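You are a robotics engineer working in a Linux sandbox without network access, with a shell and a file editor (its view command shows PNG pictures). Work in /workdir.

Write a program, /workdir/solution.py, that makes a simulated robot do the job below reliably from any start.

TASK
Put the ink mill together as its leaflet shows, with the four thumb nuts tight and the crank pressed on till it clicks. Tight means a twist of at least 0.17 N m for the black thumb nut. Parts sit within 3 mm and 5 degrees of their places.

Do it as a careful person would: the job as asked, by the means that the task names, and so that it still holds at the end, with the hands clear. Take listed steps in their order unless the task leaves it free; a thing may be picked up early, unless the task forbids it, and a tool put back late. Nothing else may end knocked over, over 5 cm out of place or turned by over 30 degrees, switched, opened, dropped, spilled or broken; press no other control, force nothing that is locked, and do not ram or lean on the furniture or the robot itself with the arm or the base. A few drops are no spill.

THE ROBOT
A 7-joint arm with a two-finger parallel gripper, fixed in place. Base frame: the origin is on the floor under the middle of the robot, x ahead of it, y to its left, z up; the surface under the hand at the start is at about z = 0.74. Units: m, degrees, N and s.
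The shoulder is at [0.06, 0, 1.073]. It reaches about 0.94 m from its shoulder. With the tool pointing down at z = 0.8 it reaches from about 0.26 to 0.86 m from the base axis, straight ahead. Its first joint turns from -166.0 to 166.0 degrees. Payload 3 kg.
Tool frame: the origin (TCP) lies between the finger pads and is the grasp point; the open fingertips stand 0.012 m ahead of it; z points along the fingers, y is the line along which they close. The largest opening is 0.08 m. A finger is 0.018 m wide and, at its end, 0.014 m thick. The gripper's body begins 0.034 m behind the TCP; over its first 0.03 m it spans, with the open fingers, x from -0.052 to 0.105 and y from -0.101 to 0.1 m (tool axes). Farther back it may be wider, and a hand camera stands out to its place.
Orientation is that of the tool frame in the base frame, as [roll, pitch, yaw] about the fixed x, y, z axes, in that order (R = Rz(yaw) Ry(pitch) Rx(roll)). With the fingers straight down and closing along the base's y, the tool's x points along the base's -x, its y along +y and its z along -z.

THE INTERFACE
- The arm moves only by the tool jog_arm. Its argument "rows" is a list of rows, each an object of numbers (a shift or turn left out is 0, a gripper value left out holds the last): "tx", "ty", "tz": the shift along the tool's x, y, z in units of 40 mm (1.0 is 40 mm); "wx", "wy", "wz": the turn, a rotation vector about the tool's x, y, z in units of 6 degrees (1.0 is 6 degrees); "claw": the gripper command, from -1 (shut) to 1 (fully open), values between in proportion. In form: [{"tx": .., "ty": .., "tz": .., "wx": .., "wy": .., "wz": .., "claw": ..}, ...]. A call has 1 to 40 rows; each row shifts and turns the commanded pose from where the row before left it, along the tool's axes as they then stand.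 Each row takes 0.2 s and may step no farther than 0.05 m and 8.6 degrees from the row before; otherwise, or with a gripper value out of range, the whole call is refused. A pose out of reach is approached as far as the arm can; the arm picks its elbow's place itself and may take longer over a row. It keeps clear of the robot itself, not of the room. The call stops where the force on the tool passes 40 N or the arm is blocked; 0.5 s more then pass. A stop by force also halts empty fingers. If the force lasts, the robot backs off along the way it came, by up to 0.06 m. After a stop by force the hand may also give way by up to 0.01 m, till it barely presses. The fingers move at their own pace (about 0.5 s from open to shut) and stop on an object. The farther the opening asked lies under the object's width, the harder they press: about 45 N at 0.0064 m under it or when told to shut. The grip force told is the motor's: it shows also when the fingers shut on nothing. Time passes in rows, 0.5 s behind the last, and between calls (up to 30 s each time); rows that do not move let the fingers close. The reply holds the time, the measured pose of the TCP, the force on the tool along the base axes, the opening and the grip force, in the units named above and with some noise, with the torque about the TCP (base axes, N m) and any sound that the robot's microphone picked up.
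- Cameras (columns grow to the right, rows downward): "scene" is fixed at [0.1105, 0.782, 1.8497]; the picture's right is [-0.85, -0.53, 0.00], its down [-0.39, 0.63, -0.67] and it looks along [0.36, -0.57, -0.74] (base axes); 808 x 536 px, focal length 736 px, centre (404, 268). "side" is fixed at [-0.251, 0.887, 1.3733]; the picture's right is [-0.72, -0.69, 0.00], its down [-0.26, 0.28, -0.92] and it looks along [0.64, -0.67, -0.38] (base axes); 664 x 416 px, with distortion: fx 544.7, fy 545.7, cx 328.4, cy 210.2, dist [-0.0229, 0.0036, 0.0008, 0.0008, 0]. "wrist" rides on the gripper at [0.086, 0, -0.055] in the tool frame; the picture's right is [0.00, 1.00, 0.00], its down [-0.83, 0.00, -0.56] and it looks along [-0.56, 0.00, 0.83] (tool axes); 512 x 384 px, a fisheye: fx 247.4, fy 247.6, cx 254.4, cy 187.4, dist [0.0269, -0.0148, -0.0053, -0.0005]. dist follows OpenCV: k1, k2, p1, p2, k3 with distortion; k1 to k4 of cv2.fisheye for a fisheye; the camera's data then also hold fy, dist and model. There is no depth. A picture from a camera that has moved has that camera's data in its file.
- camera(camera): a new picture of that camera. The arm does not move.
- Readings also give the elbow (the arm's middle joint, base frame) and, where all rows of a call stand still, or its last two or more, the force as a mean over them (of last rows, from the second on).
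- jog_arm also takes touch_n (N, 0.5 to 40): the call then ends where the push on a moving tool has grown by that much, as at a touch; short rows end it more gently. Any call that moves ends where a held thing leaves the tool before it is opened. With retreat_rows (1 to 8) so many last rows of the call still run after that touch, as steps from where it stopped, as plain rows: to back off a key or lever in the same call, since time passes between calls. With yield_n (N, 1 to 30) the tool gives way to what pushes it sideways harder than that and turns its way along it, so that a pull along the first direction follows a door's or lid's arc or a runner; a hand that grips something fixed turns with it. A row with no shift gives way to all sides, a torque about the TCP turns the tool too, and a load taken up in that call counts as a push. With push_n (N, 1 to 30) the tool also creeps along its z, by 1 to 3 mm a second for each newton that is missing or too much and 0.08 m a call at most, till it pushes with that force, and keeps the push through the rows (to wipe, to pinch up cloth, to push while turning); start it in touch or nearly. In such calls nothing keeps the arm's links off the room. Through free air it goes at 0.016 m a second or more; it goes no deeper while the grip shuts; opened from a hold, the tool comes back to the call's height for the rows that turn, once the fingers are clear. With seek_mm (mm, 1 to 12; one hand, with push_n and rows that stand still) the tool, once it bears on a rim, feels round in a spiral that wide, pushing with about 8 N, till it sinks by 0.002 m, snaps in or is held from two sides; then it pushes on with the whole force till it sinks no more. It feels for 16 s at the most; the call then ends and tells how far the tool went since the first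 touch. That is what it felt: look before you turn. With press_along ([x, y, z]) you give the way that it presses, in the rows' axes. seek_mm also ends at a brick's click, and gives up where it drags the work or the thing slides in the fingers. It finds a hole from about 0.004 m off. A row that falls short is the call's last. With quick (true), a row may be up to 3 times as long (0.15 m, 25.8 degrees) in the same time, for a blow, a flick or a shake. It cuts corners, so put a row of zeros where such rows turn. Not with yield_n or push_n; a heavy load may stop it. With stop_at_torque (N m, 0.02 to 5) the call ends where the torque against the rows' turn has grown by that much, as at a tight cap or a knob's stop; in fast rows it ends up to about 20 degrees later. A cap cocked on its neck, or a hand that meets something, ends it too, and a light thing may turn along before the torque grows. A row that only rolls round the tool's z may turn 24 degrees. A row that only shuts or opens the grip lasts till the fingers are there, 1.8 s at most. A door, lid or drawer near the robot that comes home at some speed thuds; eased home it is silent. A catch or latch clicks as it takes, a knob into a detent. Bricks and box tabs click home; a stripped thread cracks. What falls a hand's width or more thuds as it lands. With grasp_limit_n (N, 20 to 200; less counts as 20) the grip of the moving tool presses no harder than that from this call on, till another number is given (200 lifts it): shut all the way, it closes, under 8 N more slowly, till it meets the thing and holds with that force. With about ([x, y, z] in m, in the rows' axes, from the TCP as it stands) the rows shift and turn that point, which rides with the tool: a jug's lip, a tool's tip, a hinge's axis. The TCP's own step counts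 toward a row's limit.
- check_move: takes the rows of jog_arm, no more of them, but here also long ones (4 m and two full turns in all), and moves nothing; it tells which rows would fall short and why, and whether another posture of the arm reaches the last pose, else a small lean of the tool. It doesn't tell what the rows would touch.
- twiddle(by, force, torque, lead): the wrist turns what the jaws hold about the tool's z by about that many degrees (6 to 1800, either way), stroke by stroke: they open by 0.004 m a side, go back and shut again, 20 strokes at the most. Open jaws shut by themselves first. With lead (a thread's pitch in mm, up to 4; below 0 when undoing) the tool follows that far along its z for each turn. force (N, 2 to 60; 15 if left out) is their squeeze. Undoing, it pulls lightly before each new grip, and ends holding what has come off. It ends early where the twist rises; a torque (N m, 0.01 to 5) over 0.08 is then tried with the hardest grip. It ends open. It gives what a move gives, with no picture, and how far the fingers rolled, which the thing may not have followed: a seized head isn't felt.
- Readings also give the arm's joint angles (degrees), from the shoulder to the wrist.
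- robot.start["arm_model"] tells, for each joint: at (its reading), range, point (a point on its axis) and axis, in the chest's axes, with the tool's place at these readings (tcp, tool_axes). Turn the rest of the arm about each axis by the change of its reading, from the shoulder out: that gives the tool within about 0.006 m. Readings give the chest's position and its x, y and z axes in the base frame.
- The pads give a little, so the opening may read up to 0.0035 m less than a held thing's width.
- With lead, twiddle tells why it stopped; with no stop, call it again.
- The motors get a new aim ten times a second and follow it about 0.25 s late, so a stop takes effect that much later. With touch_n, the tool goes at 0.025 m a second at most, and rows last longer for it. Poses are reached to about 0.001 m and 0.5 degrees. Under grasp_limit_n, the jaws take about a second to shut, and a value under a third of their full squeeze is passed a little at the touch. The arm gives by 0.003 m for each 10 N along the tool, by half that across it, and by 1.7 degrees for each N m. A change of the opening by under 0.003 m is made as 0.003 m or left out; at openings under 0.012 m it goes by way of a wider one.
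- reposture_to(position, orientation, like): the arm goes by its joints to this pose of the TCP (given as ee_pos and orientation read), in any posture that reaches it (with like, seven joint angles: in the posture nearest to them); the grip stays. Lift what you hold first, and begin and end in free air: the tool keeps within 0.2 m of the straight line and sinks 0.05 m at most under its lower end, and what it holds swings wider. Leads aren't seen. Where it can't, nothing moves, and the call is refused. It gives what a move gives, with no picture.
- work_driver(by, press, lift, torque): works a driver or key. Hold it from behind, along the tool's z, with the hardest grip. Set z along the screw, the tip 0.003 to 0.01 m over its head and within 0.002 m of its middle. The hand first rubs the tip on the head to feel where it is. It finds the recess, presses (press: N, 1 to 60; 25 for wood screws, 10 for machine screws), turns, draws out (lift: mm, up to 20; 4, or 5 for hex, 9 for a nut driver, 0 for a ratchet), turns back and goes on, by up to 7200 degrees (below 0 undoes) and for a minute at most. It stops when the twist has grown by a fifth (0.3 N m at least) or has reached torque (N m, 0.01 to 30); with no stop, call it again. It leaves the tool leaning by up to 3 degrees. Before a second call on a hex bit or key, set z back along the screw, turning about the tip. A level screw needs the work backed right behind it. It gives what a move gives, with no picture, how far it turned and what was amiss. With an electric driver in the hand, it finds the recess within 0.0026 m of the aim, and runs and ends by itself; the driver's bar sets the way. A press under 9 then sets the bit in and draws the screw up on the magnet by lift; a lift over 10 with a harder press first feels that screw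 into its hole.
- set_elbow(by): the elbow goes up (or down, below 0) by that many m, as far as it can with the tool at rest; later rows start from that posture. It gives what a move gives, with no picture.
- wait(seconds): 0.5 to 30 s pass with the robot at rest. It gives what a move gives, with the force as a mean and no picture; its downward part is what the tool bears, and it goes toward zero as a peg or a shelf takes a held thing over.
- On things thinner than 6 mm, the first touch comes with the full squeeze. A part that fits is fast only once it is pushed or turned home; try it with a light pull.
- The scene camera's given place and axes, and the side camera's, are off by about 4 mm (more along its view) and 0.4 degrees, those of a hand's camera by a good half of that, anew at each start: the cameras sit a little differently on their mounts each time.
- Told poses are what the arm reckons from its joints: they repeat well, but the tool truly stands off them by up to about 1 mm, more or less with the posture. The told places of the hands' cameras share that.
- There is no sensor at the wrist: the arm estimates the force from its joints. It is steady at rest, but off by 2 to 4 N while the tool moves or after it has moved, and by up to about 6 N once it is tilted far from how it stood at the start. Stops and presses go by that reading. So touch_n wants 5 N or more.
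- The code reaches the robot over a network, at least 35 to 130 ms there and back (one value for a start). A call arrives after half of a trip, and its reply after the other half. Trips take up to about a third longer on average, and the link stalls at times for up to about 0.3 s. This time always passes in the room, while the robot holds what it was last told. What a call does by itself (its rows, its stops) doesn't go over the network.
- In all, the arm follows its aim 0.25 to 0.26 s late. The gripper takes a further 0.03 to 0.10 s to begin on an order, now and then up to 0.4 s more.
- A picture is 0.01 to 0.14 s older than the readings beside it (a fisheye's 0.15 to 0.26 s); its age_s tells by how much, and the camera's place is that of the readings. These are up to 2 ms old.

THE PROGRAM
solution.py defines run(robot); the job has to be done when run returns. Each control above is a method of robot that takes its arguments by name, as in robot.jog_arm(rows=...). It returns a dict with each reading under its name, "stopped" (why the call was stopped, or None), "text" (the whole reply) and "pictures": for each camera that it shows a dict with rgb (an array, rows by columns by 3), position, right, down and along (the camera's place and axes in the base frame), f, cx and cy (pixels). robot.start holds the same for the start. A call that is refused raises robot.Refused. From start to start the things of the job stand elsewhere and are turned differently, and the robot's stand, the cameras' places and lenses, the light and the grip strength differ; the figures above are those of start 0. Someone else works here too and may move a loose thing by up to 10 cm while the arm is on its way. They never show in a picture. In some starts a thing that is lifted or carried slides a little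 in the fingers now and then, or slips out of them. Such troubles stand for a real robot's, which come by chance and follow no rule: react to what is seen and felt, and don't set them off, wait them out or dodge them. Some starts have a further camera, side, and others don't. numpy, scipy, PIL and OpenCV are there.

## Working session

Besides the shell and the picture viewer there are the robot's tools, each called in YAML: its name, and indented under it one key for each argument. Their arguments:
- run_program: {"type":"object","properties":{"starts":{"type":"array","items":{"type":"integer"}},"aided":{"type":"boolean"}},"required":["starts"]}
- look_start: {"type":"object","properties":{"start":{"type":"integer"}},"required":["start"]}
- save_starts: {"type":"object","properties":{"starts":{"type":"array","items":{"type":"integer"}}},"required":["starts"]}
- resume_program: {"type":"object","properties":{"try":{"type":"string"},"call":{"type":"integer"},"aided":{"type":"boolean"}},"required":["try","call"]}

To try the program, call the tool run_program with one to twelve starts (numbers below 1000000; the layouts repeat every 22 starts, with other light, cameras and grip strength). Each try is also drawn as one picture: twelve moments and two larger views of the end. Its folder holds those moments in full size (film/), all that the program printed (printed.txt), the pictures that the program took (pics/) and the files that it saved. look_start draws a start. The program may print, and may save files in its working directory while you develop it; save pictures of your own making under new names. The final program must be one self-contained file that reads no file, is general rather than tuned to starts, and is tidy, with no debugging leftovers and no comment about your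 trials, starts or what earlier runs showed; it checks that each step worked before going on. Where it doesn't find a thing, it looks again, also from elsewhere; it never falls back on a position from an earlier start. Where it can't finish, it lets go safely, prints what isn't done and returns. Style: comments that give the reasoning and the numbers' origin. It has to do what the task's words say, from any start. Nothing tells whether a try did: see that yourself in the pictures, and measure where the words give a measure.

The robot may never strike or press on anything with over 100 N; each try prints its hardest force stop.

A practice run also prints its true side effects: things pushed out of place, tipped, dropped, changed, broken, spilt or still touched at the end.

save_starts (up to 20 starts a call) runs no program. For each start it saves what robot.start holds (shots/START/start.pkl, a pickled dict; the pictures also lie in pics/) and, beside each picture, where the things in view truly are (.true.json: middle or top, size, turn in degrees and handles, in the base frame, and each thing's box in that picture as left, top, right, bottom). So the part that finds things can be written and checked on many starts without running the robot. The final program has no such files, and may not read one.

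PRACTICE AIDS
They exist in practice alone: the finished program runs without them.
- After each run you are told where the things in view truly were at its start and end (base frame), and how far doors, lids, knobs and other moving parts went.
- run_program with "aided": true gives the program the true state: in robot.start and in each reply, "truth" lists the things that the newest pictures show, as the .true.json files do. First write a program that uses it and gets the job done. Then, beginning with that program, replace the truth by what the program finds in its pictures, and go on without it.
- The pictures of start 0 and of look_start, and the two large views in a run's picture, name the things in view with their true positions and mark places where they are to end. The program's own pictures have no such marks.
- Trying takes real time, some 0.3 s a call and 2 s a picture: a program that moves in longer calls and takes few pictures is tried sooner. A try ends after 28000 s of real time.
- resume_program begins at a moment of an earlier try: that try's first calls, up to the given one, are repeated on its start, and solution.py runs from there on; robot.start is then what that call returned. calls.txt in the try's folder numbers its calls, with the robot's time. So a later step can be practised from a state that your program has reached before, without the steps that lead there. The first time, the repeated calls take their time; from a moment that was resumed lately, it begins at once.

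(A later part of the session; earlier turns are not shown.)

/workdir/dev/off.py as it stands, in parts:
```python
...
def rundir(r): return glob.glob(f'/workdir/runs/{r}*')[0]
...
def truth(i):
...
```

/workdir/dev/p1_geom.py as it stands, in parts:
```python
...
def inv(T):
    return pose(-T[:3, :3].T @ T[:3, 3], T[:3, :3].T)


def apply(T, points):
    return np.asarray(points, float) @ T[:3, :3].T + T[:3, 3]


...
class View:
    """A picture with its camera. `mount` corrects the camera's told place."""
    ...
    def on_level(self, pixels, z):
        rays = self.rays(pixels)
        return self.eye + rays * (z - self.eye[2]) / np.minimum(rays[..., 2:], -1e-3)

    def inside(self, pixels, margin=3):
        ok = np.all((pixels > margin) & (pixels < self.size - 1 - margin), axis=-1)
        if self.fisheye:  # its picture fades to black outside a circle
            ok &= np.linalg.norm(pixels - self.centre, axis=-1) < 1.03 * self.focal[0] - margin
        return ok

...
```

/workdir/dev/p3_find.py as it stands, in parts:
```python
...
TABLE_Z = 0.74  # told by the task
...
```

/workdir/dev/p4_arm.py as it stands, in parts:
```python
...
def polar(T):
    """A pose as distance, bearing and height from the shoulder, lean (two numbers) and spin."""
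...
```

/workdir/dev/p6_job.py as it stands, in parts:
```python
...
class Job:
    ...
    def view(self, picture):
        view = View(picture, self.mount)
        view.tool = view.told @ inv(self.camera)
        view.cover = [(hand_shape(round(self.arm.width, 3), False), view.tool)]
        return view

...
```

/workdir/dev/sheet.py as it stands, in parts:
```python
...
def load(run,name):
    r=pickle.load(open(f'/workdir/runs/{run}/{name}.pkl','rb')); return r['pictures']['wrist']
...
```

```bash
cd /workdir/dev; for f in x_dev.py build.py off.py rep.py lg.py mont.py t12.py; do echo "### $f"; cat $f; done; ls /workdir /workdir/runs /workdir/shots
```

```text
### x_dev.py


import pickle,time,os,sys
np.set_printoptions(precision=2,suppress=True,linewidth=170)
_S=dict(calls=0,pic=0,f=None)
def _w(s):
    if _S['f'] is None: _S['f']=open('log.txt','w')
    _S['f'].write(s+'\n'); _S['f'].flush()
def _fmt(a):
    if isinstance(a,np.ndarray) and a.shape==(6,) and abs(a).max()<3.2: return '['+' '.join(f'{x:.1f}' for x in a[:3]*1000)+' | '+' '.join(f'{x:.1f}' for x in np.degrees(a[3:]))+']'
    if isinstance(a,np.ndarray): return '['+' '.join(f'{x:.3g}' for x in a.ravel())+']'
    if isinstance(a,(float,np.floating)): return f'{a:.3g}'
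    if isinstance(a,(tuple,list)): return '('+' '.join(map(_fmt,a))+')'
    return str(a)
def note(*a): _w('# '+' '.join(map(_fmt,a)))
def sketch(tag,v,items,cover=()):
    sc=2; im=np.clip(cv2.resize(v.rgb,None,fx=sc,fy=sc,interpolation=cv2.INTER_CUBIC)*1.3,0,255).astype(np.uint8)
    for k,(sh,T) in enumerate(items):
        e=Edges(v,sh,T,2,[*v.cover,*cover,*items[:k]])
        if not len(e.points): continue
        for p,m,s in zip((v.project(apply(T,e.points))+0.5)*sc-0.5,e.misses(T),e.strength):
            cv2.circle(im,(int(p[0]*16),int(p[1]*16)),8,(0,255,255) if abs(m)<1 and s>6 else (255,0,0),-1,cv2.LINE_AA,4)
    name=f"s{_S['calls']:03d}{tag}"
    cv2.imwrite(name+'.jpg',im[...,::-1]); _w('# picture '+name)
class Logged:
    def __init__(s,r): s.r=r; s.start=r.start; s.Refused=r.Refused
    def __getattr__(s,n):
        def f(**k):
            rep=getattr(s.r,n)(**k); _S['calls']+=1
            kk={a:(len(b) if a=='rows' else b) for a,b in k.items()}
            if n=='camera':
                _w(f"{_S['calls']} camera"); pickle.dump(rep['pictures'][k['camera']],open(f"c{_S['calls']:03d}.pkl",'wb'))
            elif 'ee_pos' in rep:
                extra=[l for l in rep['text'].split('\n') if l.split(':')[0] not in ('t','ee_pos','orientation','contact_force','wrist_torque','width','finger_force','joint angles','elbow','chest position','chest axes',"joints allow a turn about the tool's z of")]
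                _w(f"{_S['calls']} {n} {_fmt(list(kk.items()))} t={rep['t']} p={rep['ee_pos']} F={rep['contact_force']} M={rep['wrist_torque']} w={rep['width']} g={rep['finger_force']} e={np.linalg.norm(rep['elbow']-posture(pose(rep['ee_pos'],Rotation.from_euler('xyz',rep['orientation'],degrees=True).as_matrix()))[0]):.2f} q={[round(x) for x in rep['joint angles']]} {' / '.join(extra)}")
            else: _w(f"{_S['calls']} {n} {rep['text']}")
            return rep
        return f
_K={k.name:k for k in [*WANTED,FRAME,LEAFLET]}
class _P(pickle.Pickler):
    def persistent_id(s,o): return o.name if isinstance(o,Kind) else None
class _U(pickle.Unpickler):
    def persistent_load(s,n): return _K[n]
def store(job,n):
    b=job.bench; note('======== step',n,'call',_S['calls'],'cpu',time.process_time())
    d={k:v for k,v in vars(job).items() if k not in('robot','arm','bench','seats','hold','held')}
    bb={k:v for k,v in vars(b).items() if k not in('parts','frame')}
    _P(open(f'state{n}.pkl','wb')).dump((n,_S['calls'],d,bb,[vars(p) for p in b.parts]))
def load_state(job,path):
    n,calls,d,bb,parts=_U(open(path,'rb')).load()
    vars(job).update(d); job.bench=b=Bench.__new__(Bench); vars(b).update(bb); b.parts=[Part(**p) for p in parts]; b.frame=b.parts[0]
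    return n,calls
def restore(job):
    if job.robot.start['t']<0.5 or not RESUME: return None
    n,_S['calls']=load_state(job,RESUME)
    return n
### build.py
import sys,re
parts=['p1_geom.py','p2_shapes.py','p3_find.py','p4_arm.py','p5_plan.py','p6_job.py']
s=''.join(open('/workdir/dev/'+f).read() for f in parts)
if sys.argv[1:]==['final']:
    s=''.join(l for l in s.splitlines(True) if not l.rstrip().endswith('#DEV'))
else:
    resume=f'/workdir/runs/{sys.argv[1]}/state{sys.argv[2]}.pkl' if sys.argv[1:] else None
    s+=open('/workdir/dev/x_dev.py').read()+f'RESUME={resume!r}\n'
    if resume:
        s=s.replace('View(robot.start["pictures"]["wrist"]).told','pose()')
        ns={}; exec(s,ns); print('resume at call',ns['_U'](open(resume,'rb')).load()[1])
open('/workdir/solution.py','w').write(s); compile(s,'solution.py','exec')
### off.py
import json,pickle,time,sys,glob,os
exec(''.join(open(f'/workdir/dev/{f}').read() for f in ('p1_geom.py','p2_shapes.py','p3_find.py','p4_arm.py','p5_plan.py','p6_job.py','x_dev.py')))
def note(*a): print('#',*map(_fmt,a))
def sketch(*a): pass
def grid(ims,cols):
    ims=list(ims)
    while len(ims)%cols: ims.append(np.zeros_like(ims[0]))
    return np.vstack([np.hstack(ims[i:i+cols]) for i in range(0,len(ims),cols)])
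def show(ims,cols,name='a'): cv2.imwrite(f'/workdir/pics/{name}.png',grid(ims,cols)[...,::-1])
def rundir(r): return glob.glob(f'/workdir/runs/{r}*')[0]
def job_at(r,n):
    j=Job.__new__(Job); load_state(j,f'{rundir(r)}/state{n}.pkl'); return j
def pic(r,c,j=None,width=None):
    j=j or job_at(r,0)
    if width is None:
        width=0.08
        for l in open(rundir(r)+'/log.txt'):
            if l[0].isdigit() and int(l.split()[0])<c and ' w=' in l: width=float(l.split(' w=')[1].split()[0])
    j.arm=type('A',(),dict(width=width))
    return j.view(pickle.load(open(f'{rundir(r)}/c{c:03d}.pkl','rb')))
def ortho(v,T,hx,hy,s=0.2,gain=1.8,tick=10):
    """plane z=0 of T; picture right=+x, up=+y; mm"""
    g=np.mgrid[-hx:hx:s,hy:-hy:-s].T; P=apply(T,np.dstack([g,0*g[...,0]])*MM)
    im=np.clip(v.sample(v.project(P),v.rgb.astype(np.float32))*gain,0,255).astype(np.uint8).copy()
    for i in range(-int(hx/tick),int(hx/tick)+1):
        u=int(round((hx+i*tick)/s)); cv2.putText(im,str(i*tick),(u-8,10),0,0.33,(255,255,0),1)
        for j in range(-int(hy/tick),int(hy/tick)+1):
            w=int(round((hy-j*tick)/s)); cv2.circle(im,(u,w),1,(255,0,255) if i and j else (255,255,0),-1)
            if i==0: cv2.putText(im,str(j*tick),(0,w+3),0,0.33,(255,255,0),1)
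    return im
def close(v,at,half,n=450,gain=1.5,items=(),cover=()):
    c=v.project(np.array(at)); r=half*v.focal[0]/np.linalg.norm(at-v.eye); k=n/2/r
    M=np.array([[k,0,n/2-k*c[0]],[0,k,n/2-k*c[1]]]); im=np.clip(cv2.warpAffine(v.rgb,M,(n,n),flags=cv2.INTER_CUBIC)*float(gain),0,255).astype(np.uint8)
    for sh,T in items:
        e=Edges(v,sh,T,2,[*v.cover,*cover])
        if not len(e.points): continue
        for p,m,s in zip(v.project(apply(T,e.points))*k+M[:,2],e.misses(T),e.strength):
            cv2.circle(im,(int(p[0]*16),int(p[1]*16)),10,(0,255,255) if abs(m)<1 and s>6 else (255,0,0),-1,cv2.LINE_AA,4)
    return im
KN=dict(dish=DISH,block=BLOCK,white=ROLLER,grey=DRIVE,bar=BAR,nut=NUT,hopper=HOPPER,guard=GUARD)
def truth(i):
    seen={}
    for c in ['scene','wrist','side']:
        for t in json.load(open(f'/workdir/shots/{i}/pics/000_{c}.true.json'))['things']: seen[tuple(t['centre'])]=t
    out=[]
    for t in seen.values():
        k=t['name'].split()[-1]; x,y,z=t['centre']; a=t['yaw']
        if k=='roller':
            k=t['name'].split()[0]
            if k=='white': T=shift(x,y,.7637)@turn(EZ,a+180)@shift(0,-0.0065,0)
            else: T=shift(x,y,.7637)@turn(EZ,a)@shift(0,0.001,0)
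        else: T=shift(x,y,.74)@turn(EZ,a+90)
        out.append((KN[k],T))
    return out
### rep.py
import sys,glob,re
for d in sorted(glob.glob(f'/workdir/runs/{sys.argv[1]}*'),key=lambda d:int(d.split('start')[1])):
    n='-'; o=[]; last=''; call=0; st=''
    for l in open(d+'/log.txt'):
        l=l.strip()
        if l[0].isdigit():
            call=l.split()[0]; last=l
            x=l.split('] ',4)[-1] if 'q=[' not in l else l.split('q=[')[1].split(']',1)[1]
            x=re.sub(r'stops so far: \d+, the hardest at \d+ N|mean force: \[.*?\]|the tool went since the first touch: \[.*?\]|; the commanded pose.*','',x).strip(' /')
            if 'camera' in l or 'set_elbow' in l or not x or 'changed by as much as was asked' in x and 'sound' not in x or 'torque grew' in x and 'sound' not in x or x.startswith('stopped in row 5: it sank') and 'sound' not in x: continue
            o.append(f'{n}/{call}: {x[:150]}')
        elif '====' in l: n=l.split()[3]
        elif re.search('TROUBLE|MISS|gone|SLID|PROUD|not tight|clicks',l) or l.startswith('# found') and n!='-' and float(re.search(r' ([\d.]+) \[',l)[1])>0.33: o.append(f'{n}/{call} {l[2:130]}')
        elif l.startswith('# take') and (float(l.split('skew')[1].split()[0])>1 or float(l.split()[2])>4) : o.append(f'{n}/{call} {l[2:130]}')
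        elif l.startswith('# seated') and float(l.split()[2])<0.6 : o.append(f'{n}/{call} {l[2:130]}')
        elif l.startswith('# calibrated'): st+=' cal'+l.split()[-1]
        elif l.startswith('# tight'): st+=' nut%.0f'%float(l.split()[2])
    t=re.search(r't=([\d.]+)',last)
    print('==',d.split('/')[-1],'step',n,'calls',call,'t',t and t[1],st,open(d+'/printed.txt').read()[-300:].strip())
    if len(sys.argv)>2: o=[x for x in o if x.split('/')[0]!='-' and int(x.split('/')[0])>=int(sys.argv[2])]
    if 1:
        for x in o[:40]: print('  ',x)
        if len(o)>40: print('   ...',len(o))
### lg.py
import sys,glob,re
d=glob.glob(f'/workdir/runs/{sys.argv[1]}')[0]; a,b=int(sys.argv[2]),int(sys.argv[3]); c=0
for l in open(d+'/log.txt'):
    if l[0].isdigit(): c=int(l.split()[0])
    if a<=c<=b and not l.startswith('# picture') and not l.endswith('camera\n'):
        l=re.sub(r'jog_arm |stops so far: \d+, the hardest at \d+ N|mean force: \[.*?\]|; the commanded pose.*| t=[\d.]+| e=[\d.]+'+('' if 'q' in sys.argv else r'| q=\[.*?\]'),'',l.rstrip())
        if '#' not in sys.argv or l[0]=='#': print(l.replace(', ',' ').replace('the force on the tool changed by as much as was asked','touch')[:230])
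### mont.py
import sys,cv2,glob,numpy as np
run=glob.glob(f'/workdir/runs/{sys.argv[1]}*')[0]; cols=int(sys.argv[2]); ims=[]
crop=None
for n in sys.argv[3:]:
    if ',' in n: crop=[float(x) for x in n.split(',')]; continue
    im=cv2.imread(sorted(glob.glob(f'{run}/{n}*'))[0])
    if crop:
        x,y,w,h=map(int,crop[:4]); im=im[y:y+h,x:x+w]
        if len(crop)>4: im=cv2.resize(im,None,fx=crop[4],fy=crop[4],interpolation=cv2.INTER_AREA if crop[4]<1 else cv2.INTER_CUBIC)
    cv2.putText(im,n,(4,16),0,0.55,(0,255,255),1); ims.append(im)
while len(ims)%cols: ims.append(np.zeros_like(ims[0]))
cv2.imwrite('/workdir/pics/a.png',np.vstack([np.hstack(ims[i:i+cols]) for i in range(0,len(ims),cols)]))
### t12.py
from off import *
import off
frames=pickle.load(open('frames.pkl','rb'))
for i in map(int,sys.argv[1:]):
    st=pickle.load(open(f'../shots/{i}/start.pkl','rb')); v=View(st['pictures']['scene']); F=frames[i]; t0=time.time()
    B=Bench(F,find_leaflet(v,F)); B.parts+=[Part(k,T) for k,T in truth(i)]; B.carve(v); B.cells=B.cells[:1]; B.doubted=B.doubted[:1]&False; B.excused=B.doubted
    o=[]
    for seat in leaflet_steps():
        c=[p for p in B.parts if p.kind is seat.kind and not p.fitted]
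        if not c:
            B.parts.append(Part(seat.kind,seat.poses(F)[0],fitted=True)); continue
        p=min(c,key=lambda p:polar(p.T)[0]); s=f'{seat.kind.name[:3]}{polar(p.T)[0]:.2f}'
        for n in range(3):
            pl=B.plan(p,seat)
            if not pl: s+=f' NONE!{len(B.grips(p,SQUARE))}+{len(B.grips(p,SKEWED))}@{apply(inv(F),p.T[:3,3])[:2]}'; break
            s+=f"{'' if pl.final else '>'}({angle(pl.grip[:3,2],-EZ):.0f},{pl.cost:.1f}{'' if gap(pl.grip@pl.in_hand,p.T)[1]<1 else ',SKEW%d'%gap(pl.grip@pl.in_hand,p.T)[1]})"
            T2=pl.goal@inv(pl.in_hand)
            if B.route(raised(pl.grip,0.06),raised(T2,0.04),pl.width,apply(inv(pl.grip)@p.T,p.kind.shape.corners),p) is None: s+='NOROUTE'
            p.T=pl.goal
            if pl.final: break
        p.T=seat.poses(F)[0]; p.fitted=True; o.append(s)
    print(i,round(time.time()-t0),*[x for x in o if 'NO' in x or 'SKEW' in x or x.count('>')>1])
/workdir:
dev
pics
runs
shots
solution.py
start0

/workdir/runs:
002_start0
003_start0
004_start3
005_start3
006_start1
006_start10
006_start2
006_start4
006_start5
006_start6
007_start2
008_start2
009_start2
010_start2
011_start2
011_start3
011_start4
011_start9
012_start0
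012_start11
012_start12
012_start13
012_start16
012_start7
012_start8
012_start9
013_start0
013_start13
013_start7
013_start9

/workdir/shots:
0
1
10
11
12
13
14
15
16
17
18
19
2
3
4
5
6
7
8
9
```

```bash
cd /workdir/dev; python rep.py 013; ls /workdir/runs/013_start0 | grep -v -E '^(c|s)[0-9]{3}' | head -40; du -sh /workdir/runs; df -h /workdir | tail -1
```

```text
== 013_start0 step 18 calls 666 t 1255.2  cal0.565 nut2200 nut2180 nut2200 nut2200 
   3/73 MISS it isn't where it was
   3/75 found bearing block 0.781 [-0.119 0.151 8.67e-05] [-1.57e-11 -4.09e-12 1]
   3/75 TROUBLE it isn't where it was
   4/98: stopped in row 5: the held thing left the tool
   4/99 MISS it slipped out of the fingers
   4/101 found bearing block 0.868 [-0.118 0.156 8.9e-05] [-3.04e-12 3.5e-12 1]
   4/101 TROUBLE it slipped out of the fingers
   5/121 take 2.67 True 0.0148 0.032 [0.746 -6.5 0.759 -0.287 -12.8 37] skew 8 [2.6 0 19.3]
   6/138 take 5.91 True 0.0148 0.041 [0.746 6.07 0.768 -25.6 -3.83 31.9] skew 25.8 [-3.41 1.11e-13 29.5]
   6/143 in hand 0.0136 0.521 [-1.9 0.9 1.2 | -0.2 -0.1 0.3] 0.785 [-2.5 0.3 1.7 | -3.2 -0.5 -0.5] SLID
   9/197 in hand 0.0558 0.698 [0.5 0.1 0.2 | 0.0 0.0 0.5] 0.822 [0.2 -0.1 0.8 | -0.5 0.5 0.4] SLID
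   12/295 not tight 1.5e+03 -0.045 [0 0.125 -0.0351 0.095 0.0649 0.055 0.0851 0.125 0.135 0.095 0.125 0.065 0.065 0.115]
   12/314: stopped in row 1: the force on the tool passed its limit at 40 N (the readings are from after the stop)
   12/316: stopped in row 1: the held thing left the tool
   14/402 in hand 0.0228 0.553 [0.2 0.6 0.4 | 0.0 0.0 -0.0] 0.78 [-0.8 0.7 1.2 | 0.2 -2.2 -0.0] SLID
   14/451 not tight 1.21e+03 -0.0791 [0 0.0696 0.119 0.138 0.0689 0.089 -0.000844 0.128 -0.0113 0.0792 0.0183 0.00905 -0.0409 -0.0603]
   15/506 in hand 0.0224 0.61 [0.4 0.1 -0.2 | -0.0 -0.1 0.0] 0.771 [-0.5 0.1 0.6 | 0.2 -2.0 0.0] SLID
   15/532 not tight 208 0.000624 [0 0.0298 0.0297 -0.0405 -0.0201 -0.0698 -0.0502 -0.0104 -0.0505 -0.1 -0.14 -0.0803 -0.0802 0.00968]
   16/587 take 4.89 False 0.042 0.056 [0.877 17.1 0.778 -40.8 -44 137] skew 1.65e-15 [-30.1 -1.45e-08 24.4]
   16/594 in hand 0.0411 0.528 [0.2 0.0 -0.1 | -0.0 -0.1 -0.5] 0.82 [0.5 0.4 -0.2 | 3.4 -1.3 -1.4] SLID
   16/606 in hand 0.0411 0.601 [-3.2 0.5 3.7 | 0.2 0.2 -0.1] 0.793 [-3.3 0.6 4.6 | -0.2 -2.0 -0.2] SLID
   18/661: heard: snap /  / stopped in row 5: it sank and bears again, or is held from two sides
   18/663 clicks 0
   18/665 seated 0.587 -0.709 (0.889 1) [0.7 0.7 -0.7 | 0.6 0.3 -0.6]
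== 013_start7 step 6 calls 283 t 484.8  cal0.645 Not done: bearing block it isn't where it was
   5/104 MISS it isn't where it was
   5/106 found bearing block 0.738 [0.137 0.00815 8.58e-05] [-2.65e-12 -1.65e-12 1]
   5/106 TROUBLE it isn't where it was
   5/108 MISS it isn't where it was
   5/110 found bearing block 0.777 [0.138 0.00793 8.68e-05] [4.87e-12 -6.26e-12 1]
   5/110 found bearing block 0.362 [-0.0281 -0.193 0.0131] [-1 -5.54e-12 1.08e-11]
   5/110 TROUBLE it isn't where it was
   5/112 MISS it isn't where it was
   5/126 TROUBLE it isn't where it was
   5/130 take 4.82 False 0.0148 0.041 [0.848 26.1 0.763 -4.81 -22.7 17.8] skew 28 [5.86 -5.55e-14 22.5]
   6/215 MISS it isn't where it was
   6/217 found white roller 0.59 [-0.131 -0.165 0.0185] [-1.11e-14 -1.26e-11 1]
   6/217 TROUBLE it isn't where it was
== 013_start9 step 18 calls 711 t 1216.3  cal0.756 nut2180 nut2170 nut2170 nut2170 
   0/28 in hand 0.0533 0.503 [0.1 0.2 -0.4 | -0.2 -0.0 0.2] 0.715 [-1.5 -0.2 1.5 | -0.0 -0.5 -0.6] SLID
   2/57 MISS it isn't where it was
   2/59 found bearing block 0.909 [-0.223 0.232 -0.000304] [1.45e-11 -9.66e-12 1]
   2/59 TROUBLE it isn't where it was
   3/79: stopped in row 5: the held thing left the tool
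   3/80 MISS it slipped out of the fingers
   3/82 found bearing block 0.787 [0.056 0.395 -0.000478] [-4.72e-12 -6.47e-12 1]
   3/82 TROUBLE it slipped out of the fingers
   3/88: stopped in row 4: the held thing left the tool
   3/89 MISS it slipped out of the fingers
   3/91 found bearing block 0.826 [0.056 0.393 -0.000476] [-9.51e-12 -6.78e-12 1]
   3/91 TROUBLE it slipped out of the fingers
   11/236: stopped in row 5: the held thing left the tool
   11/237 MISS it slipped out of the fingers
   11/239 found cap bar 0.952 [-0.322 0.105 -0.000165] [-7.15e-11 -2.03e-10 1]
   11/239 TROUBLE it slipped out of the fingers
   18/586 TROUBLE the fingers don't get hold of it
   18/593 in hand 0.0133 0.599 [-2.1 -0.3 1.9 | 0.2 -0.1 -1.1] 0.738 [-1.6 -0.2 0.6 | 0.9 -3.3 -1.2] SLID
   18/706: heard: snap / stopped in row 5: it sank and bears again, or is held from two sides
   18/708 clicks 0
== 013_start13 step 16 calls 772 t 1311.1  cal0.745 nut2180 nut2170 nut2180 nut2180 Not done: hopper none is to be seen
   4/88: stopped in row 5: the held thing left the tool
   4/89 MISS it slipped out of the fingers
   4/91 found bearing block 0.767 [0.117 -0.0574 7.8e-05] [1.41e-13 -7.48e-12 1]
   4/91 TROUBLE it slipped out of the fingers
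   10/188 gone thumb nut (0.199) [-0.192 0.0976 -0.000155]
   14/472 take 2.55 False 0.0234 0.039 [0.743 -5.66 0.76 -11.4 -5.74 155] skew 8 [-2.52 2.78e-14 19.8]
   14/503: stopped in row 2: the force on the tool passed its limit at 44 N (the readings are from after the stop)
   14/505 TROUBLE it doesn't go in
   14/509 in hand 0.0221 0.289 [-0.1 -0.1 0.2 | -0.0 0.0 -0.0] 0.746 [0.4 1.0 6.1 | 0.2 -1.1 0.0] SLID
   15/586 found thumb nut 0.914 [-0.195 0.0977 -0.000156] [-6.02e-12 6.39e-12 1]
   16/666: stopped in row 4: the held thing left the tool
   16/666 MISS it slipped out of the fingers
   16/680 TROUBLE it slipped out of the fingers
   16/695 found hopper 0.334 [0.102 0.592 -0.000477] [1.08e-12 -1.72e-11 1]
   16/698 MISS it isn't where it was
   16/700 found hopper 0.356 [0.0865 0.243 0.0358] [1.23e-11 -5.03e-12 -1]
   16/700 TROUBLE it isn't where it was
   16/702 MISS it isn't where it was
   16/705 found hopper 0.352 [0.0895 0.225 0.0358] [-1.88e-13 -1.36e-12 -1]
   16/705 TROUBLE it isn't where it was
   16/707 MISS it isn't where it was
   16/723 found hopper 0.363 [0.0851 0.221 0.0358] [2.5e-11 2.02e-11 -1]
   16/723 TROUBLE it isn't where it was
   16/725 MISS it isn't where it was
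   16/727 found hopper 0.431 [0.0916 0.223 0.0358] [7.09e-14 -1.69e-12 -1]
   16/727 TROUBLE it isn't where it was
   16/729 MISS it isn't where it was
   16/731 found hopper 0.398 [0.0925 0.224 0.0358] [-9.09e-13 -4.37e-12 -1]
   16/731 TROUBLE it isn't where it was
   16/733 MISS it isn't where it was
   16/735 found hopper 0.335 [0.0898 0.224 0.0358] [-1.31e-12 -2.33e-12 -1]
   16/735 TROUBLE it isn't where it was
   16/737 MISS it isn't where it was
   16/739 found hopper 0.358 [0.0893 0.224 0.0358] [2.47e-13 -3.19e-12 -1]
   16/739 TROUBLE it isn't where it was
   16/741 MISS it isn't where it was
   16/756 TROUBLE it isn't where it was
   16/771 TROUBLE none is to be seen
calls.txt
film
film.png
log.txt
pics
printed.txt
solution.py
state0.pkl
state1.pkl
state10.pkl
state11.pkl
state12.pkl
state13.pkl
state14.pkl
state15.pkl
state16.pkl
state17.pkl
state18.pkl
state2.pkl
state3.pkl
state4.pkl
state5.pkl
state6.pkl
state7.pkl
state8.pkl
state9.pkl
1.5G	/workdir/runs
/dev/vda        252G  3.0G   79G   4% /
```

```bash
cd /workdir/dev; cat > t15.py <<'E'
from off import *
def peak_of(view):
    grid = np.mgrid[0:view.size[0]:4, 0:view.size[1]:4].T
    reach = np.linalg.norm(view.on_level(grid, TABLE_Z)[..., :2] - (0.45, 0), axis=-1)
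    small = view.smooth[::4, ::4] + 1
    plain = view.inside(grid) & (small.min(2) > 0.55 * small.max(2)) & (small.max(2) > 30)
    near = plain & (reach < 0.5) if np.sum(plain & (reach < 0.5)) > 500 else plain
    tint = np.log(small[..., ::2] / small[..., 1:2])
    peak = np.median(tint[near], axis=0)
    for width in (0.1, 0.06, 0.04):
        alike = np.exp(-0.5 * np.sum((tint - peak) ** 2, axis=2) / width ** 2) * plain
        peak = np.average(tint[near], axis=0, weights=alike[near] + 1e-9)
    return np.r_[peak,np.median(small[...,1][near & (alike >= np.median(alike[near]))])]
for r in ['013_start0','013_start7','013_start9','013_start13','012_start11','012_start12','012_start16','012_start8']:
    fs=sorted(glob.glob(rundir(r)+'/c[0-9]*.pkl')); P=[]
    for f in fs:
        p=pickle.load(open(f,'rb'))
        if p.get('model')=='fisheye': P.append(peak_of(View(p)))
    P=np.array(P); m=np.median(P,0); d=np.linalg.norm(P[:,:2]-m[:2],axis=1)
    print(r,len(P),m,'first10',np.median(P[:10],0),'dev pct',np.percentile(d,[50,75,90,100]).round(3),'light',np.percentile(P[:,2],[0,10,50,90,100]))
E
python t15.py; python lg.py 013_start0 308 322
```

```text
013_start0 104 [ 0.02 -0.11 87.13] first10 [ 0.02 -0.11 90.12] dev pct [0.01 0.01 0.02 0.03] light [ 49.63  71.7   87.13  95.26 105.2 ]
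013_start7 79 [ 0.02 -0.08 86.08] first10 [ 0.02 -0.08 91.08] dev pct [0.01 0.01 0.02 0.39] light [ 40.38  67.82  86.08 100.09 126.84]
013_start9 126 [  0.03  -0.14 107.3 ] first10 [  0.03  -0.14 112.73] dev pct [0.01 0.01 0.02 0.03] light [ 72.44  90.03 107.3  119.62 129.73]
013_start13 143 [ 0.06 -0.11 93.93] first10 [ 0.06 -0.11 97.97] dev pct [0.01 0.01 0.01 0.02] light [ 61.    80.59  93.93 105.29 120.52]
012_start11 14 [  0.05  -0.13 104.55] first10 [  0.05  -0.13 108.11] dev pct [0.   0.01 0.01 0.02] light [ 87.12  92.46 104.55 113.71 121.99]
012_start12 17 [ 0.   -0.1  93.35] first10 [ 0.   -0.1  96.09] dev pct [0.01 0.01 0.01 0.01] light [ 71.89  79.55  93.35 105.77 114.5 ]
012_start16 15 [ -0.06  -0.03 124.51] first10 [ -0.06  -0.03 133.86] dev pct [0.01 0.01 0.01 0.03] light [103.27 118.14 124.51 144.3  158.13]
012_start8 14 [ 0.08 -0.17 95.16] first10 [ 0.09 -0.17 97.71] dev pct [0.   0.01 0.01 0.36] light [ 58.67  83.6   95.16 111.13 128.53]
308 ((rows 2)) p=[0.6006 -0.073 0.8358] F=[-0.3 -0.2 1.2] M=[-0.04 0.12 -0.1] w=0.0292 g=0.0
309 ((rows 1)) p=[0.6007 -0.0729 0.8358] F=[-0.3 -0.3 1.6] M=[-0.01 0.09 -0.11] w=0.0235 g=18.0 
310 ((rows 33) (stop_at_torque 0.3)) p=[0.6008 -0.0737 0.8358] F=[-0.2 -1.2 1.1] M=[0.0 -0.12 -0.17] w=0.0231 g=17.9 stopped in row 18: the torque grew by the amount asked
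# stroke 170 -90 2.2e+03 False -0.17 0.0231
311 ((rows 1)) p=[0.6009 -0.0737 0.8358] F=[-0.8 -0.8 1.3] M=[-0.06 -0.18 0.0] w=0.0289 g=0.1 
312 ((rows 1)) p=[0.6008 -0.0737 0.8358] F=[-0.9 -0.9 1.3] M=[-0.05 -0.19 0.0] w=0.0289 g=0.1
313 ((rows 2)) p=[0.6001 -0.0728 0.8357] F=[-0.2 -1.1 1.0] M=[0.02 -0.13 -0.02] w=0.0289 g=0.0
314 ((rows 1)) p=[0.6007 -0.0737 0.8359] F=[0.2 -0.6 1.2] M=[-0.05 -0.07 -0.01] w=0.032 g=3.9  /  / stopped in row 1: the force on the tool passed its limit at 40 N (the readings are from after the stop)
315 ((rows 1)) p=[0.6008 -0.0736 0.8359] F=[-0.7 -1.4 1.4] M=[-0.05 -0.23 0.22] w=0.0231 g=17.0 
316 ((rows 1)) p=[0.6008 -0.0736 0.8359] F=[1.1 -1.4 0.4] M=[-0.19 0.02 0.36] w=0.0228 g=42.7  / stopped in row 1: the held thing left the tool
317 ((rows 1)) p=[0.6008 -0.0736 0.8359] F=[-0.8 0.1 1.8] M=[0.17 -0.13 0.37] w=0.0228 g=43.0 
# tight 2.2e+03 -0.0401 0.0796 [0 0.261 0.401 0.41]
318 ((rows 1)) p=[0.6008 -0.0736 0.8359] F=[0.0 -0.7 1.5] M=[-0.04 -0.12 0.02] w=0.0296 g=0.1  / 
319 ((rows 6)) p=[0.6012 -0.074 0.8814] F=[-1.1 0.1 0.9] M=[-0.08 -0.14 -0.02] w=0.0296 g=0.2 
# frame 0.741 [-0.3 -0.7 0.3 | -0.0 0.0 -0.0]
# seated 0.663 0.358 (0.986 1) [0.3 -0.2 0.4 | 0.1 0.9 -0.0]
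# ======== step 13 call 320 cpu 99.8
321 ((rows 18)) p=[0.6113 0.1433 0.8095] F=[-0.3 0.7 1.9] M=[0.04 0.02 -0.06] w=0.0367 g=0.1 
# close look thumb nut 0.982 [-0.8 1.5 0.0 | -0.0 -0.0 -0.0]
# take 0.377 True 0.0234 0.037 [0.57 14.7 0.754 0 -0 -74.8] skew 8.51e-07 [-1.21e-09 -2.15e-07 14.5]
```

```bash
cd /workdir/dev; cat > stats.py <<'E'
import glob,re,collections,sys,numpy as np
np.set_printoptions(precision=2,suppress=True,linewidth=170)
names=['dish']+['block']*6+['roller']*2+['drive']+['bar']*2+['nut']*4+['hopper','guard','crank']
D=collections.defaultdict(lambda:collections.defaultdict(list))
for d in [x for a in sys.argv[1:] for x in glob.glob(f'/workdir/runs/{a}*')]:
    n=None
    try: L=open(d+'/log.txt').readlines()
    except: continue
    for l in L:
        if '====' in l: n=int(l.split()[3])
        if n is None or l[0]!='#': continue
        k=names[n]
        if m:=re.match(r'# close look ([a-z ]+) ([\d.e-]+)',l): D['close'][m[1]].append(float(m[2]))
        if m:=re.match(r'# in hand [\d.]+ ([\d.e-]+) \[.*?\] ([\d.e-]+)',l): D['hand'][k].append(float(m[1])); D['slid'][k].append(float(m[2]))
        if m:=re.match(r'# seated ([\d.e-]+) ([\d.e-]+) \(([\d.e-]+) ([\d.e-]+)',l): D['support'][k].append(float(m[1])); D['proud'][k].append(float(m[2])); D['like'][k].append(float(m[3]))
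        if m:=re.match(r'# felt ([\d.e-]+)',l): D['felt'][k].append(float(m[1]))
for a in D:
    print(a)
    for k,v in D[a].items(): print('  ',k,len(v),np.percentile(v,[0,10,25,50,90,100]))
E
python stats.py 013; grep -h -B1 "left the tool" /workdir/runs/01[123]*/log.txt | cut -c1-110 | grep -v '^--' | head -40
```

```text
close
   dish 4 [0.72 0.75 0.79 0.81 0.84 0.85]
   bearing block 36 [0.   0.   0.75 0.86 0.95 0.98]
   drive roller 4 [0.52 0.54 0.57 0.61 0.65 0.65]
   white roller 14 [0.06 0.53 0.59 0.68 0.83 0.84]
   guard 3 [0.78 0.8  0.83 0.87 0.88 0.88]
   cap bar 7 [0.71 0.76 0.83 0.88 0.94 0.95]
   thumb nut 15 [0.39 0.57 0.84 0.92 0.97 0.98]
   hopper 12 [0.   0.12 0.15 0.17 0.88 0.91]
   crank 12 [0.56 0.57 0.62 0.72 0.77 0.82]
hand
   dish 8 [0.5  0.53 0.56 0.71 0.81 0.82]
   block 68 [0.39 0.46 0.73 0.85 0.97 0.98]
   roller 12 [0.43 0.44 0.49 0.51 0.71 0.81]
   drive 6 [0.64 0.65 0.67 0.73 0.81 0.83]
   bar 12 [0.24 0.39 0.73 0.88 0.95 0.97]
   nut 33 [0.25 0.35 0.62 0.78 0.87 0.96]
   hopper 7 [0.53 0.54 0.57 0.84 0.91 0.91]
   guard 5 [0.84 0.85 0.86 0.92 0.95 0.96]
   crank 22 [0.51 0.6  0.69 0.74 0.88 0.92]
slid
   dish 8 [0.56 0.58 0.68 0.72 0.81 0.82]
   block 68 [0.37 0.47 0.78 0.86 0.97 0.98]
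   roller 12 [0.43 0.43 0.49 0.51 0.7  0.81]
   drive 6 [0.65 0.67 0.72 0.77 0.83 0.84]
   bar 12 [0.24 0.38 0.77 0.86 0.95 0.97]
   nut 33 [0.36 0.45 0.76 0.79 0.89 0.96]
   hopper 7 [0.52 0.68 0.81 0.85 0.91 0.92]
   guard 5 [0.88 0.9  0.93 0.94 0.97 0.98]
   crank 22 [0.54 0.62 0.73 0.75 0.9  0.93]
felt
   dish 4 [0.2  0.29 0.42 2.14 3.8  3.8 ]
   block 23 [-1.74 -1.02 -0.68 -0.47 -0.09  0.12]
   roller 6 [-1.12 -1.03 -0.88 -0.69 -0.14  0.35]
   drive 3 [-1.27 -1.21 -1.13 -0.99 -0.96 -0.95]
   bar 6 [-0.38 -0.34 -0.11  0.42  0.74  0.85]
   nut 13 [ 6.01  6.59  6.98  7.79 10.68 12.9 ]
   hopper 2 [0.26 0.28 0.31 0.37 0.45 0.48]
   guard 2 [-0.12 -0.08 -0.04  0.04  0.16  0.2 ]
   crank 2 [12.9  13.16 13.55 14.2  15.24 15.5 ]
support
   dish 4 [0.89 0.9  0.92 0.94 0.95 0.95]
   block 23 [0.77 0.81 0.83 0.85 0.9  0.91]
   roller 6 [0.85 0.86 0.87 0.9  0.93 0.94]
   drive 3 [0.82 0.82 0.83 0.85 0.85 0.85]
   bar 6 [0.85 0.89 0.94 0.97 0.98 0.99]
   nut 12 [0.66 0.81 0.84 0.92 0.94 0.97]
   hopper 2 [0.87 0.87 0.88 0.89 0.9  0.91]
   guard 2 [0.94 0.95 0.96 0.97 0.99 1.  ]
   crank 2 [0.59 0.63 0.69 0.79 0.96 1.  ]
proud
   dish 4 [-1.61 -1.49 -1.32 -1.03 -0.69 -0.62]
   block 23 [-1.3  -1.15 -0.79 -0.52 -0.15 -0.03]
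   roller 6 [-1.44 -1.38 -1.31 -1.28 -1.24 -1.23]
   drive 3 [-1.34 -1.28 -1.18 -1.02 -0.91 -0.88]
   bar 6 [-0.73 -0.67 -0.58 -0.39  0.02  0.08]
   nut 12 [-0.22 -0.03  0.43  0.66  1.31  1.37]
   hopper 2 [0.24 0.3  0.39 0.55 0.79 0.85]
   guard 2 [-1.4  -1.29 -1.13 -0.87 -0.44 -0.34]
   crank 2 [-0.71 -0.71 -0.7  -0.7  -0.69 -0.69]
like
   dish 4 [0.56 0.62 0.71 0.82 0.93 0.96]
   block 23 [0.76 0.79 0.8  0.86 0.96 0.97]
   roller 6 [0.51 0.53 0.57 0.63 0.76 0.86]
   drive 3 [0.93 0.93 0.93 0.94 0.95 0.95]
   bar 6 [0.42 0.6  0.82 0.95 0.99 0.99]
   nut 12 [0.8  0.96 0.97 0.99 1.   1.  ]
   hopper 2 [0.93 0.93 0.94 0.95 0.97 0.97]
   guard 2 [0.98 0.98 0.98 0.98 0.98 0.98]
   crank 2 [0.89 0.9  0.92 0.94 0.99 1.  ]
# gripped 0.0146 [0.4 -0.0 0.2 | -0.4 0.0 -0.1]
98 jog_arm ((rows 5)) t=197.8 p=[0.5501, 0.1338, 0.7954] F=[-0.4, -0.3, 1.0] M=[0.12, 0.05, -0.08] w=0.0 g=31.
315 jog_arm ((rows 1)) t=607.7 p=[0.6008, -0.0736, 0.8359] F=[-0.7, -1.4, 1.4] M=[-0.05, -0.23, 0.22] w=0.0231
316 jog_arm ((rows 1)) t=608.5 p=[0.6008, -0.0736, 0.8359] F=[1.1, -1.4, 0.4] M=[-0.19, 0.02, 0.36] w=0.0228 g
# gripped 0.0144 [-0.2 -0.7 0.2 | -0.1 -0.0 0.1]
88 jog_arm ((rows 5)) t=169.9 p=[0.792, -0.1748, 0.7945] F=[1.0, -1.8, 0.2] M=[0.3, -0.03, -0.01] w=0.0 g=32.2
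# picture s665held
666 jog_arm ((rows 14)) t=1112.4 p=[0.7817, 0.0901, 0.9083] F=[0.1, -0.4, 0.4] M=[0.11, -0.05, -0.01] w=0.0 g=
# gripped 0.0144 [0.3 0.2 -0.9 | -0.2 -0.2 0.1]
79 jog_arm ((rows 5)) t=173.3 p=[0.7226, 0.3746, 0.7951] F=[1.6, -1.0, 0.0] M=[0.11, 0.16, -0.05] w=0.0 g=31.3
# gripped 0.0144 [-0.8 -0.3 -0.1 | 0.1 -0.1 0.0]
88 jog_arm ((rows 5)) t=190.4 p=[0.7199, 0.3739, 0.7931] F=[-0.1, -0.7, -1.5] M=[0.24, 0.07, 0.07] w=0.0 g=28.
# gripped 0.0133 [-0.6 -0.2 0.1 | -0.0 -0.0 0.0]
236 jog_arm ((rows 5)) t=421.7 p=[0.3801, 0.1042, 0.7955] F=[0.6, -2.7, -1.8] M=[0.3, 0.17, -0.17] w=0.0 g=30.
```

```bash
cd /workdir/dev; for r in 013_start0 013_start7 013_start9 013_start13; do grep -A1 -E "^# in hand [0-9.]+ 0\.[0-4]" /workdir/runs/$r/log.txt | grep -v '^--' | paste - - | awk -v r=$r '{print r,$4,$5,$13,$NF}'; done
```

```text
013_start0 0.0354 0.429 0.427 s160held
013_start0 0.0354 0.435 0.432 s162held
013_start7 0.0351 0.425 0.369 s224held
013_start7 0.0351 0.454 0.467 s226held
013_start7 0.0351 0.459 0.461 s237held
013_start7 0.0351 0.476 0.476 s239held
013_start7 0.0351 0.391 0.397 s250held
013_start7 0.0351 0.45 0.454 s252held
013_start7 0.0351 0.4 0.413 s263held
013_start7 0.0351 0.44 0.436 s265held
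013_start7 0.0351 0.451 0.451 s276held
013_start7 0.0351 0.491 0.486 s278held
013_start9 0.0352 0.498 0.498 s177held
013_start13 0.0352 0.452 0.455 s150held
013_start13 0.0134 0.349 0.339 s211held
013_start13 0.0134 0.244 0.237 s213held
013_start13 0.0221 0.305 0.405 s493held
013_start13 0.0221 0.385 0.381 s495held
013_start13 0.0221 0.335 0.384 s497held
013_start13 0.0221 0.248 0.358 s507held
013_start13 0.0221 0.289 0.746 s509held
```

```bash
cd /workdir/dev; python mont.py 013_start13 4 262,100,500,400,0.8 s150held s211held s213held s472 s493held s495held s507held s509held 2>&1 || python mont.py 013_start13 4 262,100,500,400,0.8 s150held s211held s213held s493held s495held s497held s507held s509held; python lg.py 013_start13 466 512 '#'
```

```text
# tight 2.17e+03 0.105 0.0598 [0 -0.155 0.136 0.155 0.196 0.296 0.296]
# frame 0.756 [-0.1 -0.4 -0.5 | -0.1 -0.0 -0.1]
# seated 0.916 0.67 (1 1) [-0.9 -0.2 0.7 | 0.9 -1.3 -0.0]
# ======== step 14 call 470 cpu 51
# close look thumb nut 0.888 [2.0 -0.2 0.0 | -0.0 -0.0 0.0]
# take 2.55 False 0.0234 0.039 [0.743 -5.66 0.76 -11.4 -5.74 155] skew 8 [-2.52 2.78e-14 19.8]
# gripped 0.0234 [0.7 0.1 0.2 | 0.2 0.1 0.3]
# in hand 0.0234 0.603 [0.6 0.1 -0.2 | 0.1 -0.0 0.0] 0.678 [0.7 0.5 -0.2 | 1.7 -0.3 0.3]
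# in hand 0.0234 0.754 [-0.0 -0.0 0.1 | 0.1 -0.0 0.1] 0.835 [-0.4 0.3 0.4 | 2.6 -0.4 0.5]
# elbow 0.0923
# close look thumb nut 0.95 [-3.0 1.5 -0.0 | -0.0 -0.0 4.1]
# take 0.402 True 0.0234 0.037 [0.537 10.9 0.755 0 -0 22.1] skew 0.0831 [0.0808 -4.16e-13 14.5]
# gripped 0.0227 [-0.8 -0.2 -0.5 | -0.2 0.1 -0.1]
# in hand 0.0227 0.848 [-0.2 0.1 0.5 | 0.0 -0.0 0.0] 0.914 [-0.8 0.1 0.9 | 0.1 -1.1 0.0]
# in hand 0.0221 0.305 [-0.1 -0.5 0.4 | 0.0 0.0 -0.0] 0.405 [3.1 -0.9 -1.6 | 1.1 3.4 -0.1]
# frame 0.762 [-0.6 -0.1 0.9 | -0.0 0.0 0.1]
# in hand 0.0221 0.385 [-0.3 -0.2 0.1 | 0.0 0.0 -0.0] 0.381 [2.4 -0.5 -1.4 | 0.8 3.1 -0.0]
# frame 0.743 [-0.4 -0.1 1.1 | -0.0 0.0 0.1]
# in hand 0.0221 0.335 [-0.3 0.0 -0.1 | 0.0 0.0 -0.0] 0.384 [-1.5 -0.2 0.7 | 1.5 0.4 -0.0]
# frame 0.775 [-0.4 0.3 0.2 | 0.0 0.0 0.0]
# felt 12.9 [-0.5 -0.9 -13.0 | 0.3 -0.0 0.2] [-7 0.5 6]
# sought 12.9 [-0.3 -0.8 -13.0 | 0.4 -0.5 0.7] [-1 -1.1 3.4]
# TROUBLE it doesn't go in
# in hand 0.0221 0.248 [0.6 -0.3 0.4 | 0.0 0.0 0.0] 0.358 [-3.7 1.6 -0.9 | 0.1 -4.1 -0.0]
# frame 0.682 [-1.8 0.2 -1.1 | -0.0 0.0 -0.0]
# in hand 0.0221 0.289 [-0.1 -0.1 0.2 | -0.0 0.0 -0.0] 0.746 [0.4 1.0 6.1 | 0.2 -1.1 0.0] SLID
# frame 0.908 [-0.1 0.5 0.1 | 0.0 -0.0 0.0]
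# in hand 0.0221 0.755 [0.0 0.0 0.0 | 0.0 -0.0 -0.0] 0.757 [-0.0 0.0 0.1 | 0.1 -0.2 0.0]
# frame 0.783 [-0.1 0.2 -0.1 | 0.0 -0.0 0.0]
```

View /workdir/pics/a.png

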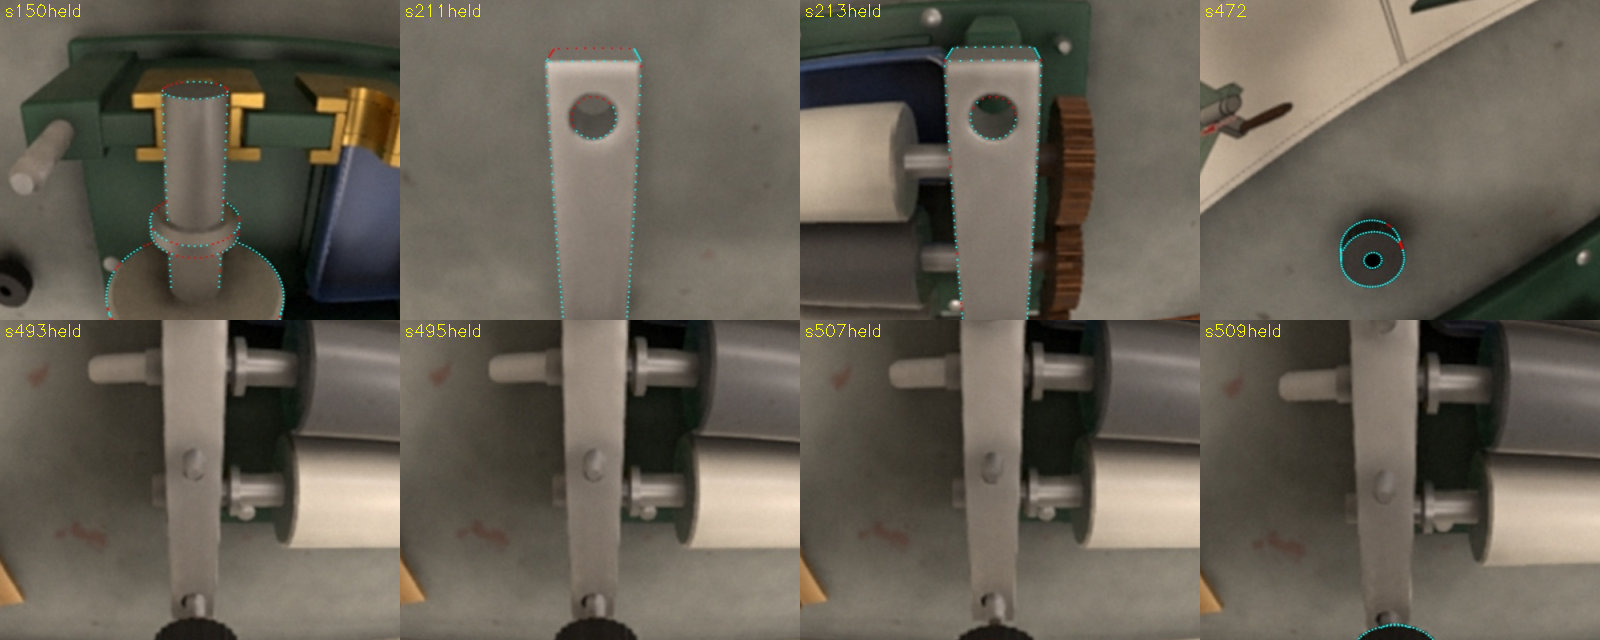

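```bash
cd /workdir/dev; python lg.py 013_start9 578 596 | cut -c1-200; cat > t.py <<'E'
from off import *
frames=pickle.load(open('frames.pkl','rb'))
P=[];L=[]
for i in range(20):
    F=frames[i]
    for k,T in truth(i): P.append(np.r_[apply(inv(F),apply(T,k.middle))[:2],np.linalg.norm((T-F)[:2,3]),polar(T)[0]])
    L.append(polar(F)[:2])
P=np.array(P); print(np.percentile(P,[0,1,50,99,100],axis=0)); print(np.percentile(L,[0,50,100],axis=0))
E
python t.py
```

```text
578 ((rows 1)) p=[0.6666 0.0587 0.8384] F=[-0.5 -2.2 0.7] M=[0.24 0.05 0.13] w=0.0222 g=0.0 
579 ((rows 6)) p=[0.6664 0.0591 0.8837] F=[2.0 -1.0 1.1] M=[0.12 0.32 -0.13] w=0.0222 g=0.1
# frame 0.951 [0.7 0.2 -0.0 | 0.0 -0.1 0.1]
# seated 1 -1.4 (0.981 1) [0.4 -0.3 -1.4 | -0.2 -0.1 -0.5]
# ======== step 18 call 580 cpu 60.1
581 ((rows 20)) p=[0.5448 -0.4033 0.8074] F=[-0.7 -1.8 1.9] M=[0.22 -0.05 0.02] w=0.0322 g=0.1
# close look crank 0.569 [-0.0 2.6 0.8 | -2.3 0.0 -0.0]
# take 2.37e-18 False 0.018 0.032 [0.631 -40 0.754 0 -0 53.1] skew 6.94e-16 [16 0 5]
583 ((rows 2)) p=[0.5429 -0.4055 0.7993] F=[1.3 -2.2 -1.0] M=[0.36 0.27 -0.05] w=0.0322 g=0.1
584 ((rows 10) (touch_n 6)) p=[0.5424 -0.4065 0.7681] F=[0.5 -2.4 0.9] M=[0.29 0.2 0.11] w=0.0322 g=0.0 stopped in row 9: touch
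# gripped 0.0322 [1.1 -0.8 -14.1 | -0.2 0.2 -0.3]
585 ((rows 1)) p=[0.5431 -0.405 0.768] F=[1.2 -2.0 0.4] M=[0.28 0.3 0.03] w=0.0322 g=0.0 
586 ((rows 4)) p=[0.5436 -0.4062 0.8089] F=[1.5 -1.7 -1.0] M=[0.23 0.25 -0.1] w=0.0322 g=0.0
# TROUBLE the fingers don't get hold of it
587 ((rows 9)) p=[0.5427 -0.3642 0.8088] F=[-0.3 -1.3 0.2] M=[0.17 0.15 0.02] w=0.0292 g=0.0
# close look crank 0.589 [-0.0 0.3 -2.1 | -0.5 -0.0 0.0]
# take 0.3 False 0.0146 0.029 [0.604 -36.9 0.754 0 -0 49.5] skew 6.13e-16 [25 -40 5]
589 ((rows 2)) p=[0.5423 -0.3632 0.7996] F=[-0.9 -1.9 0.3] M=[0.24 0.05 0.08] w=0.0292 g=0.0
590 ((rows 10) (touch_n 6)) p=[0.5426 -0.3625 0.7529] F=[1.4 -1.4 -0.8] M=[0.15 0.25 0.13] w=0.0292 g=0.0
591 ((rows 1)) p=[0.5426 -0.3625 0.7529] F=[1.2 -1.5 -0.9] M=[0.2 0.23 0.15] w=0.0133 g=39.9 
# gripped 0.0133 [0.0 0.2 1.1 | -0.1 -0.0 0.2]
592 ((rows 5)) p=[0.5422 -0.363 0.7934] F=[1.1 -2.3 -1.7] M=[0.44 0.21 -0.07] w=0.0133 g=39.5
# in hand 0.0133 0.599 [-2.1 -0.3 1.9 | 0.2 -0.1 -1.1] 0.738 [-1.6 -0.2 0.6 | 0.9 -3.3 -1.2] SLID
594 ((rows 12)) p=[0.483 -0.2432 0.7728] F=[0.8 -1.7 -0.4] M=[0.19 0.1 0.05] w=0.0133 g=40.0
# in hand 0.0133 0.614 [0.0 0.0 -0.1 | 0.0 -0.2 -0.1] 0.593 [-1.7 -0.9 2.2 | -0.4 2.8 0.1]
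596 ((rows 2)) p=[0.4829 -0.2431 0.7655] F=[1.8 -1.6 0.6] M=[0.27 0.26 -0.05] w=0.0133 g=40.1
[[-0.33 -0.44  0.1   0.3 ]
 [-0.29 -0.38  0.11  0.34]
 [-0.03  0.12  0.24  0.66]
 [ 0.18  0.45  0.46  0.88]
 [ 0.24  0.47  0.51  0.9 ]]
[[  0.6  -60.23]
 [  0.64  -3.91]
 [  0.71  51.25]]
```

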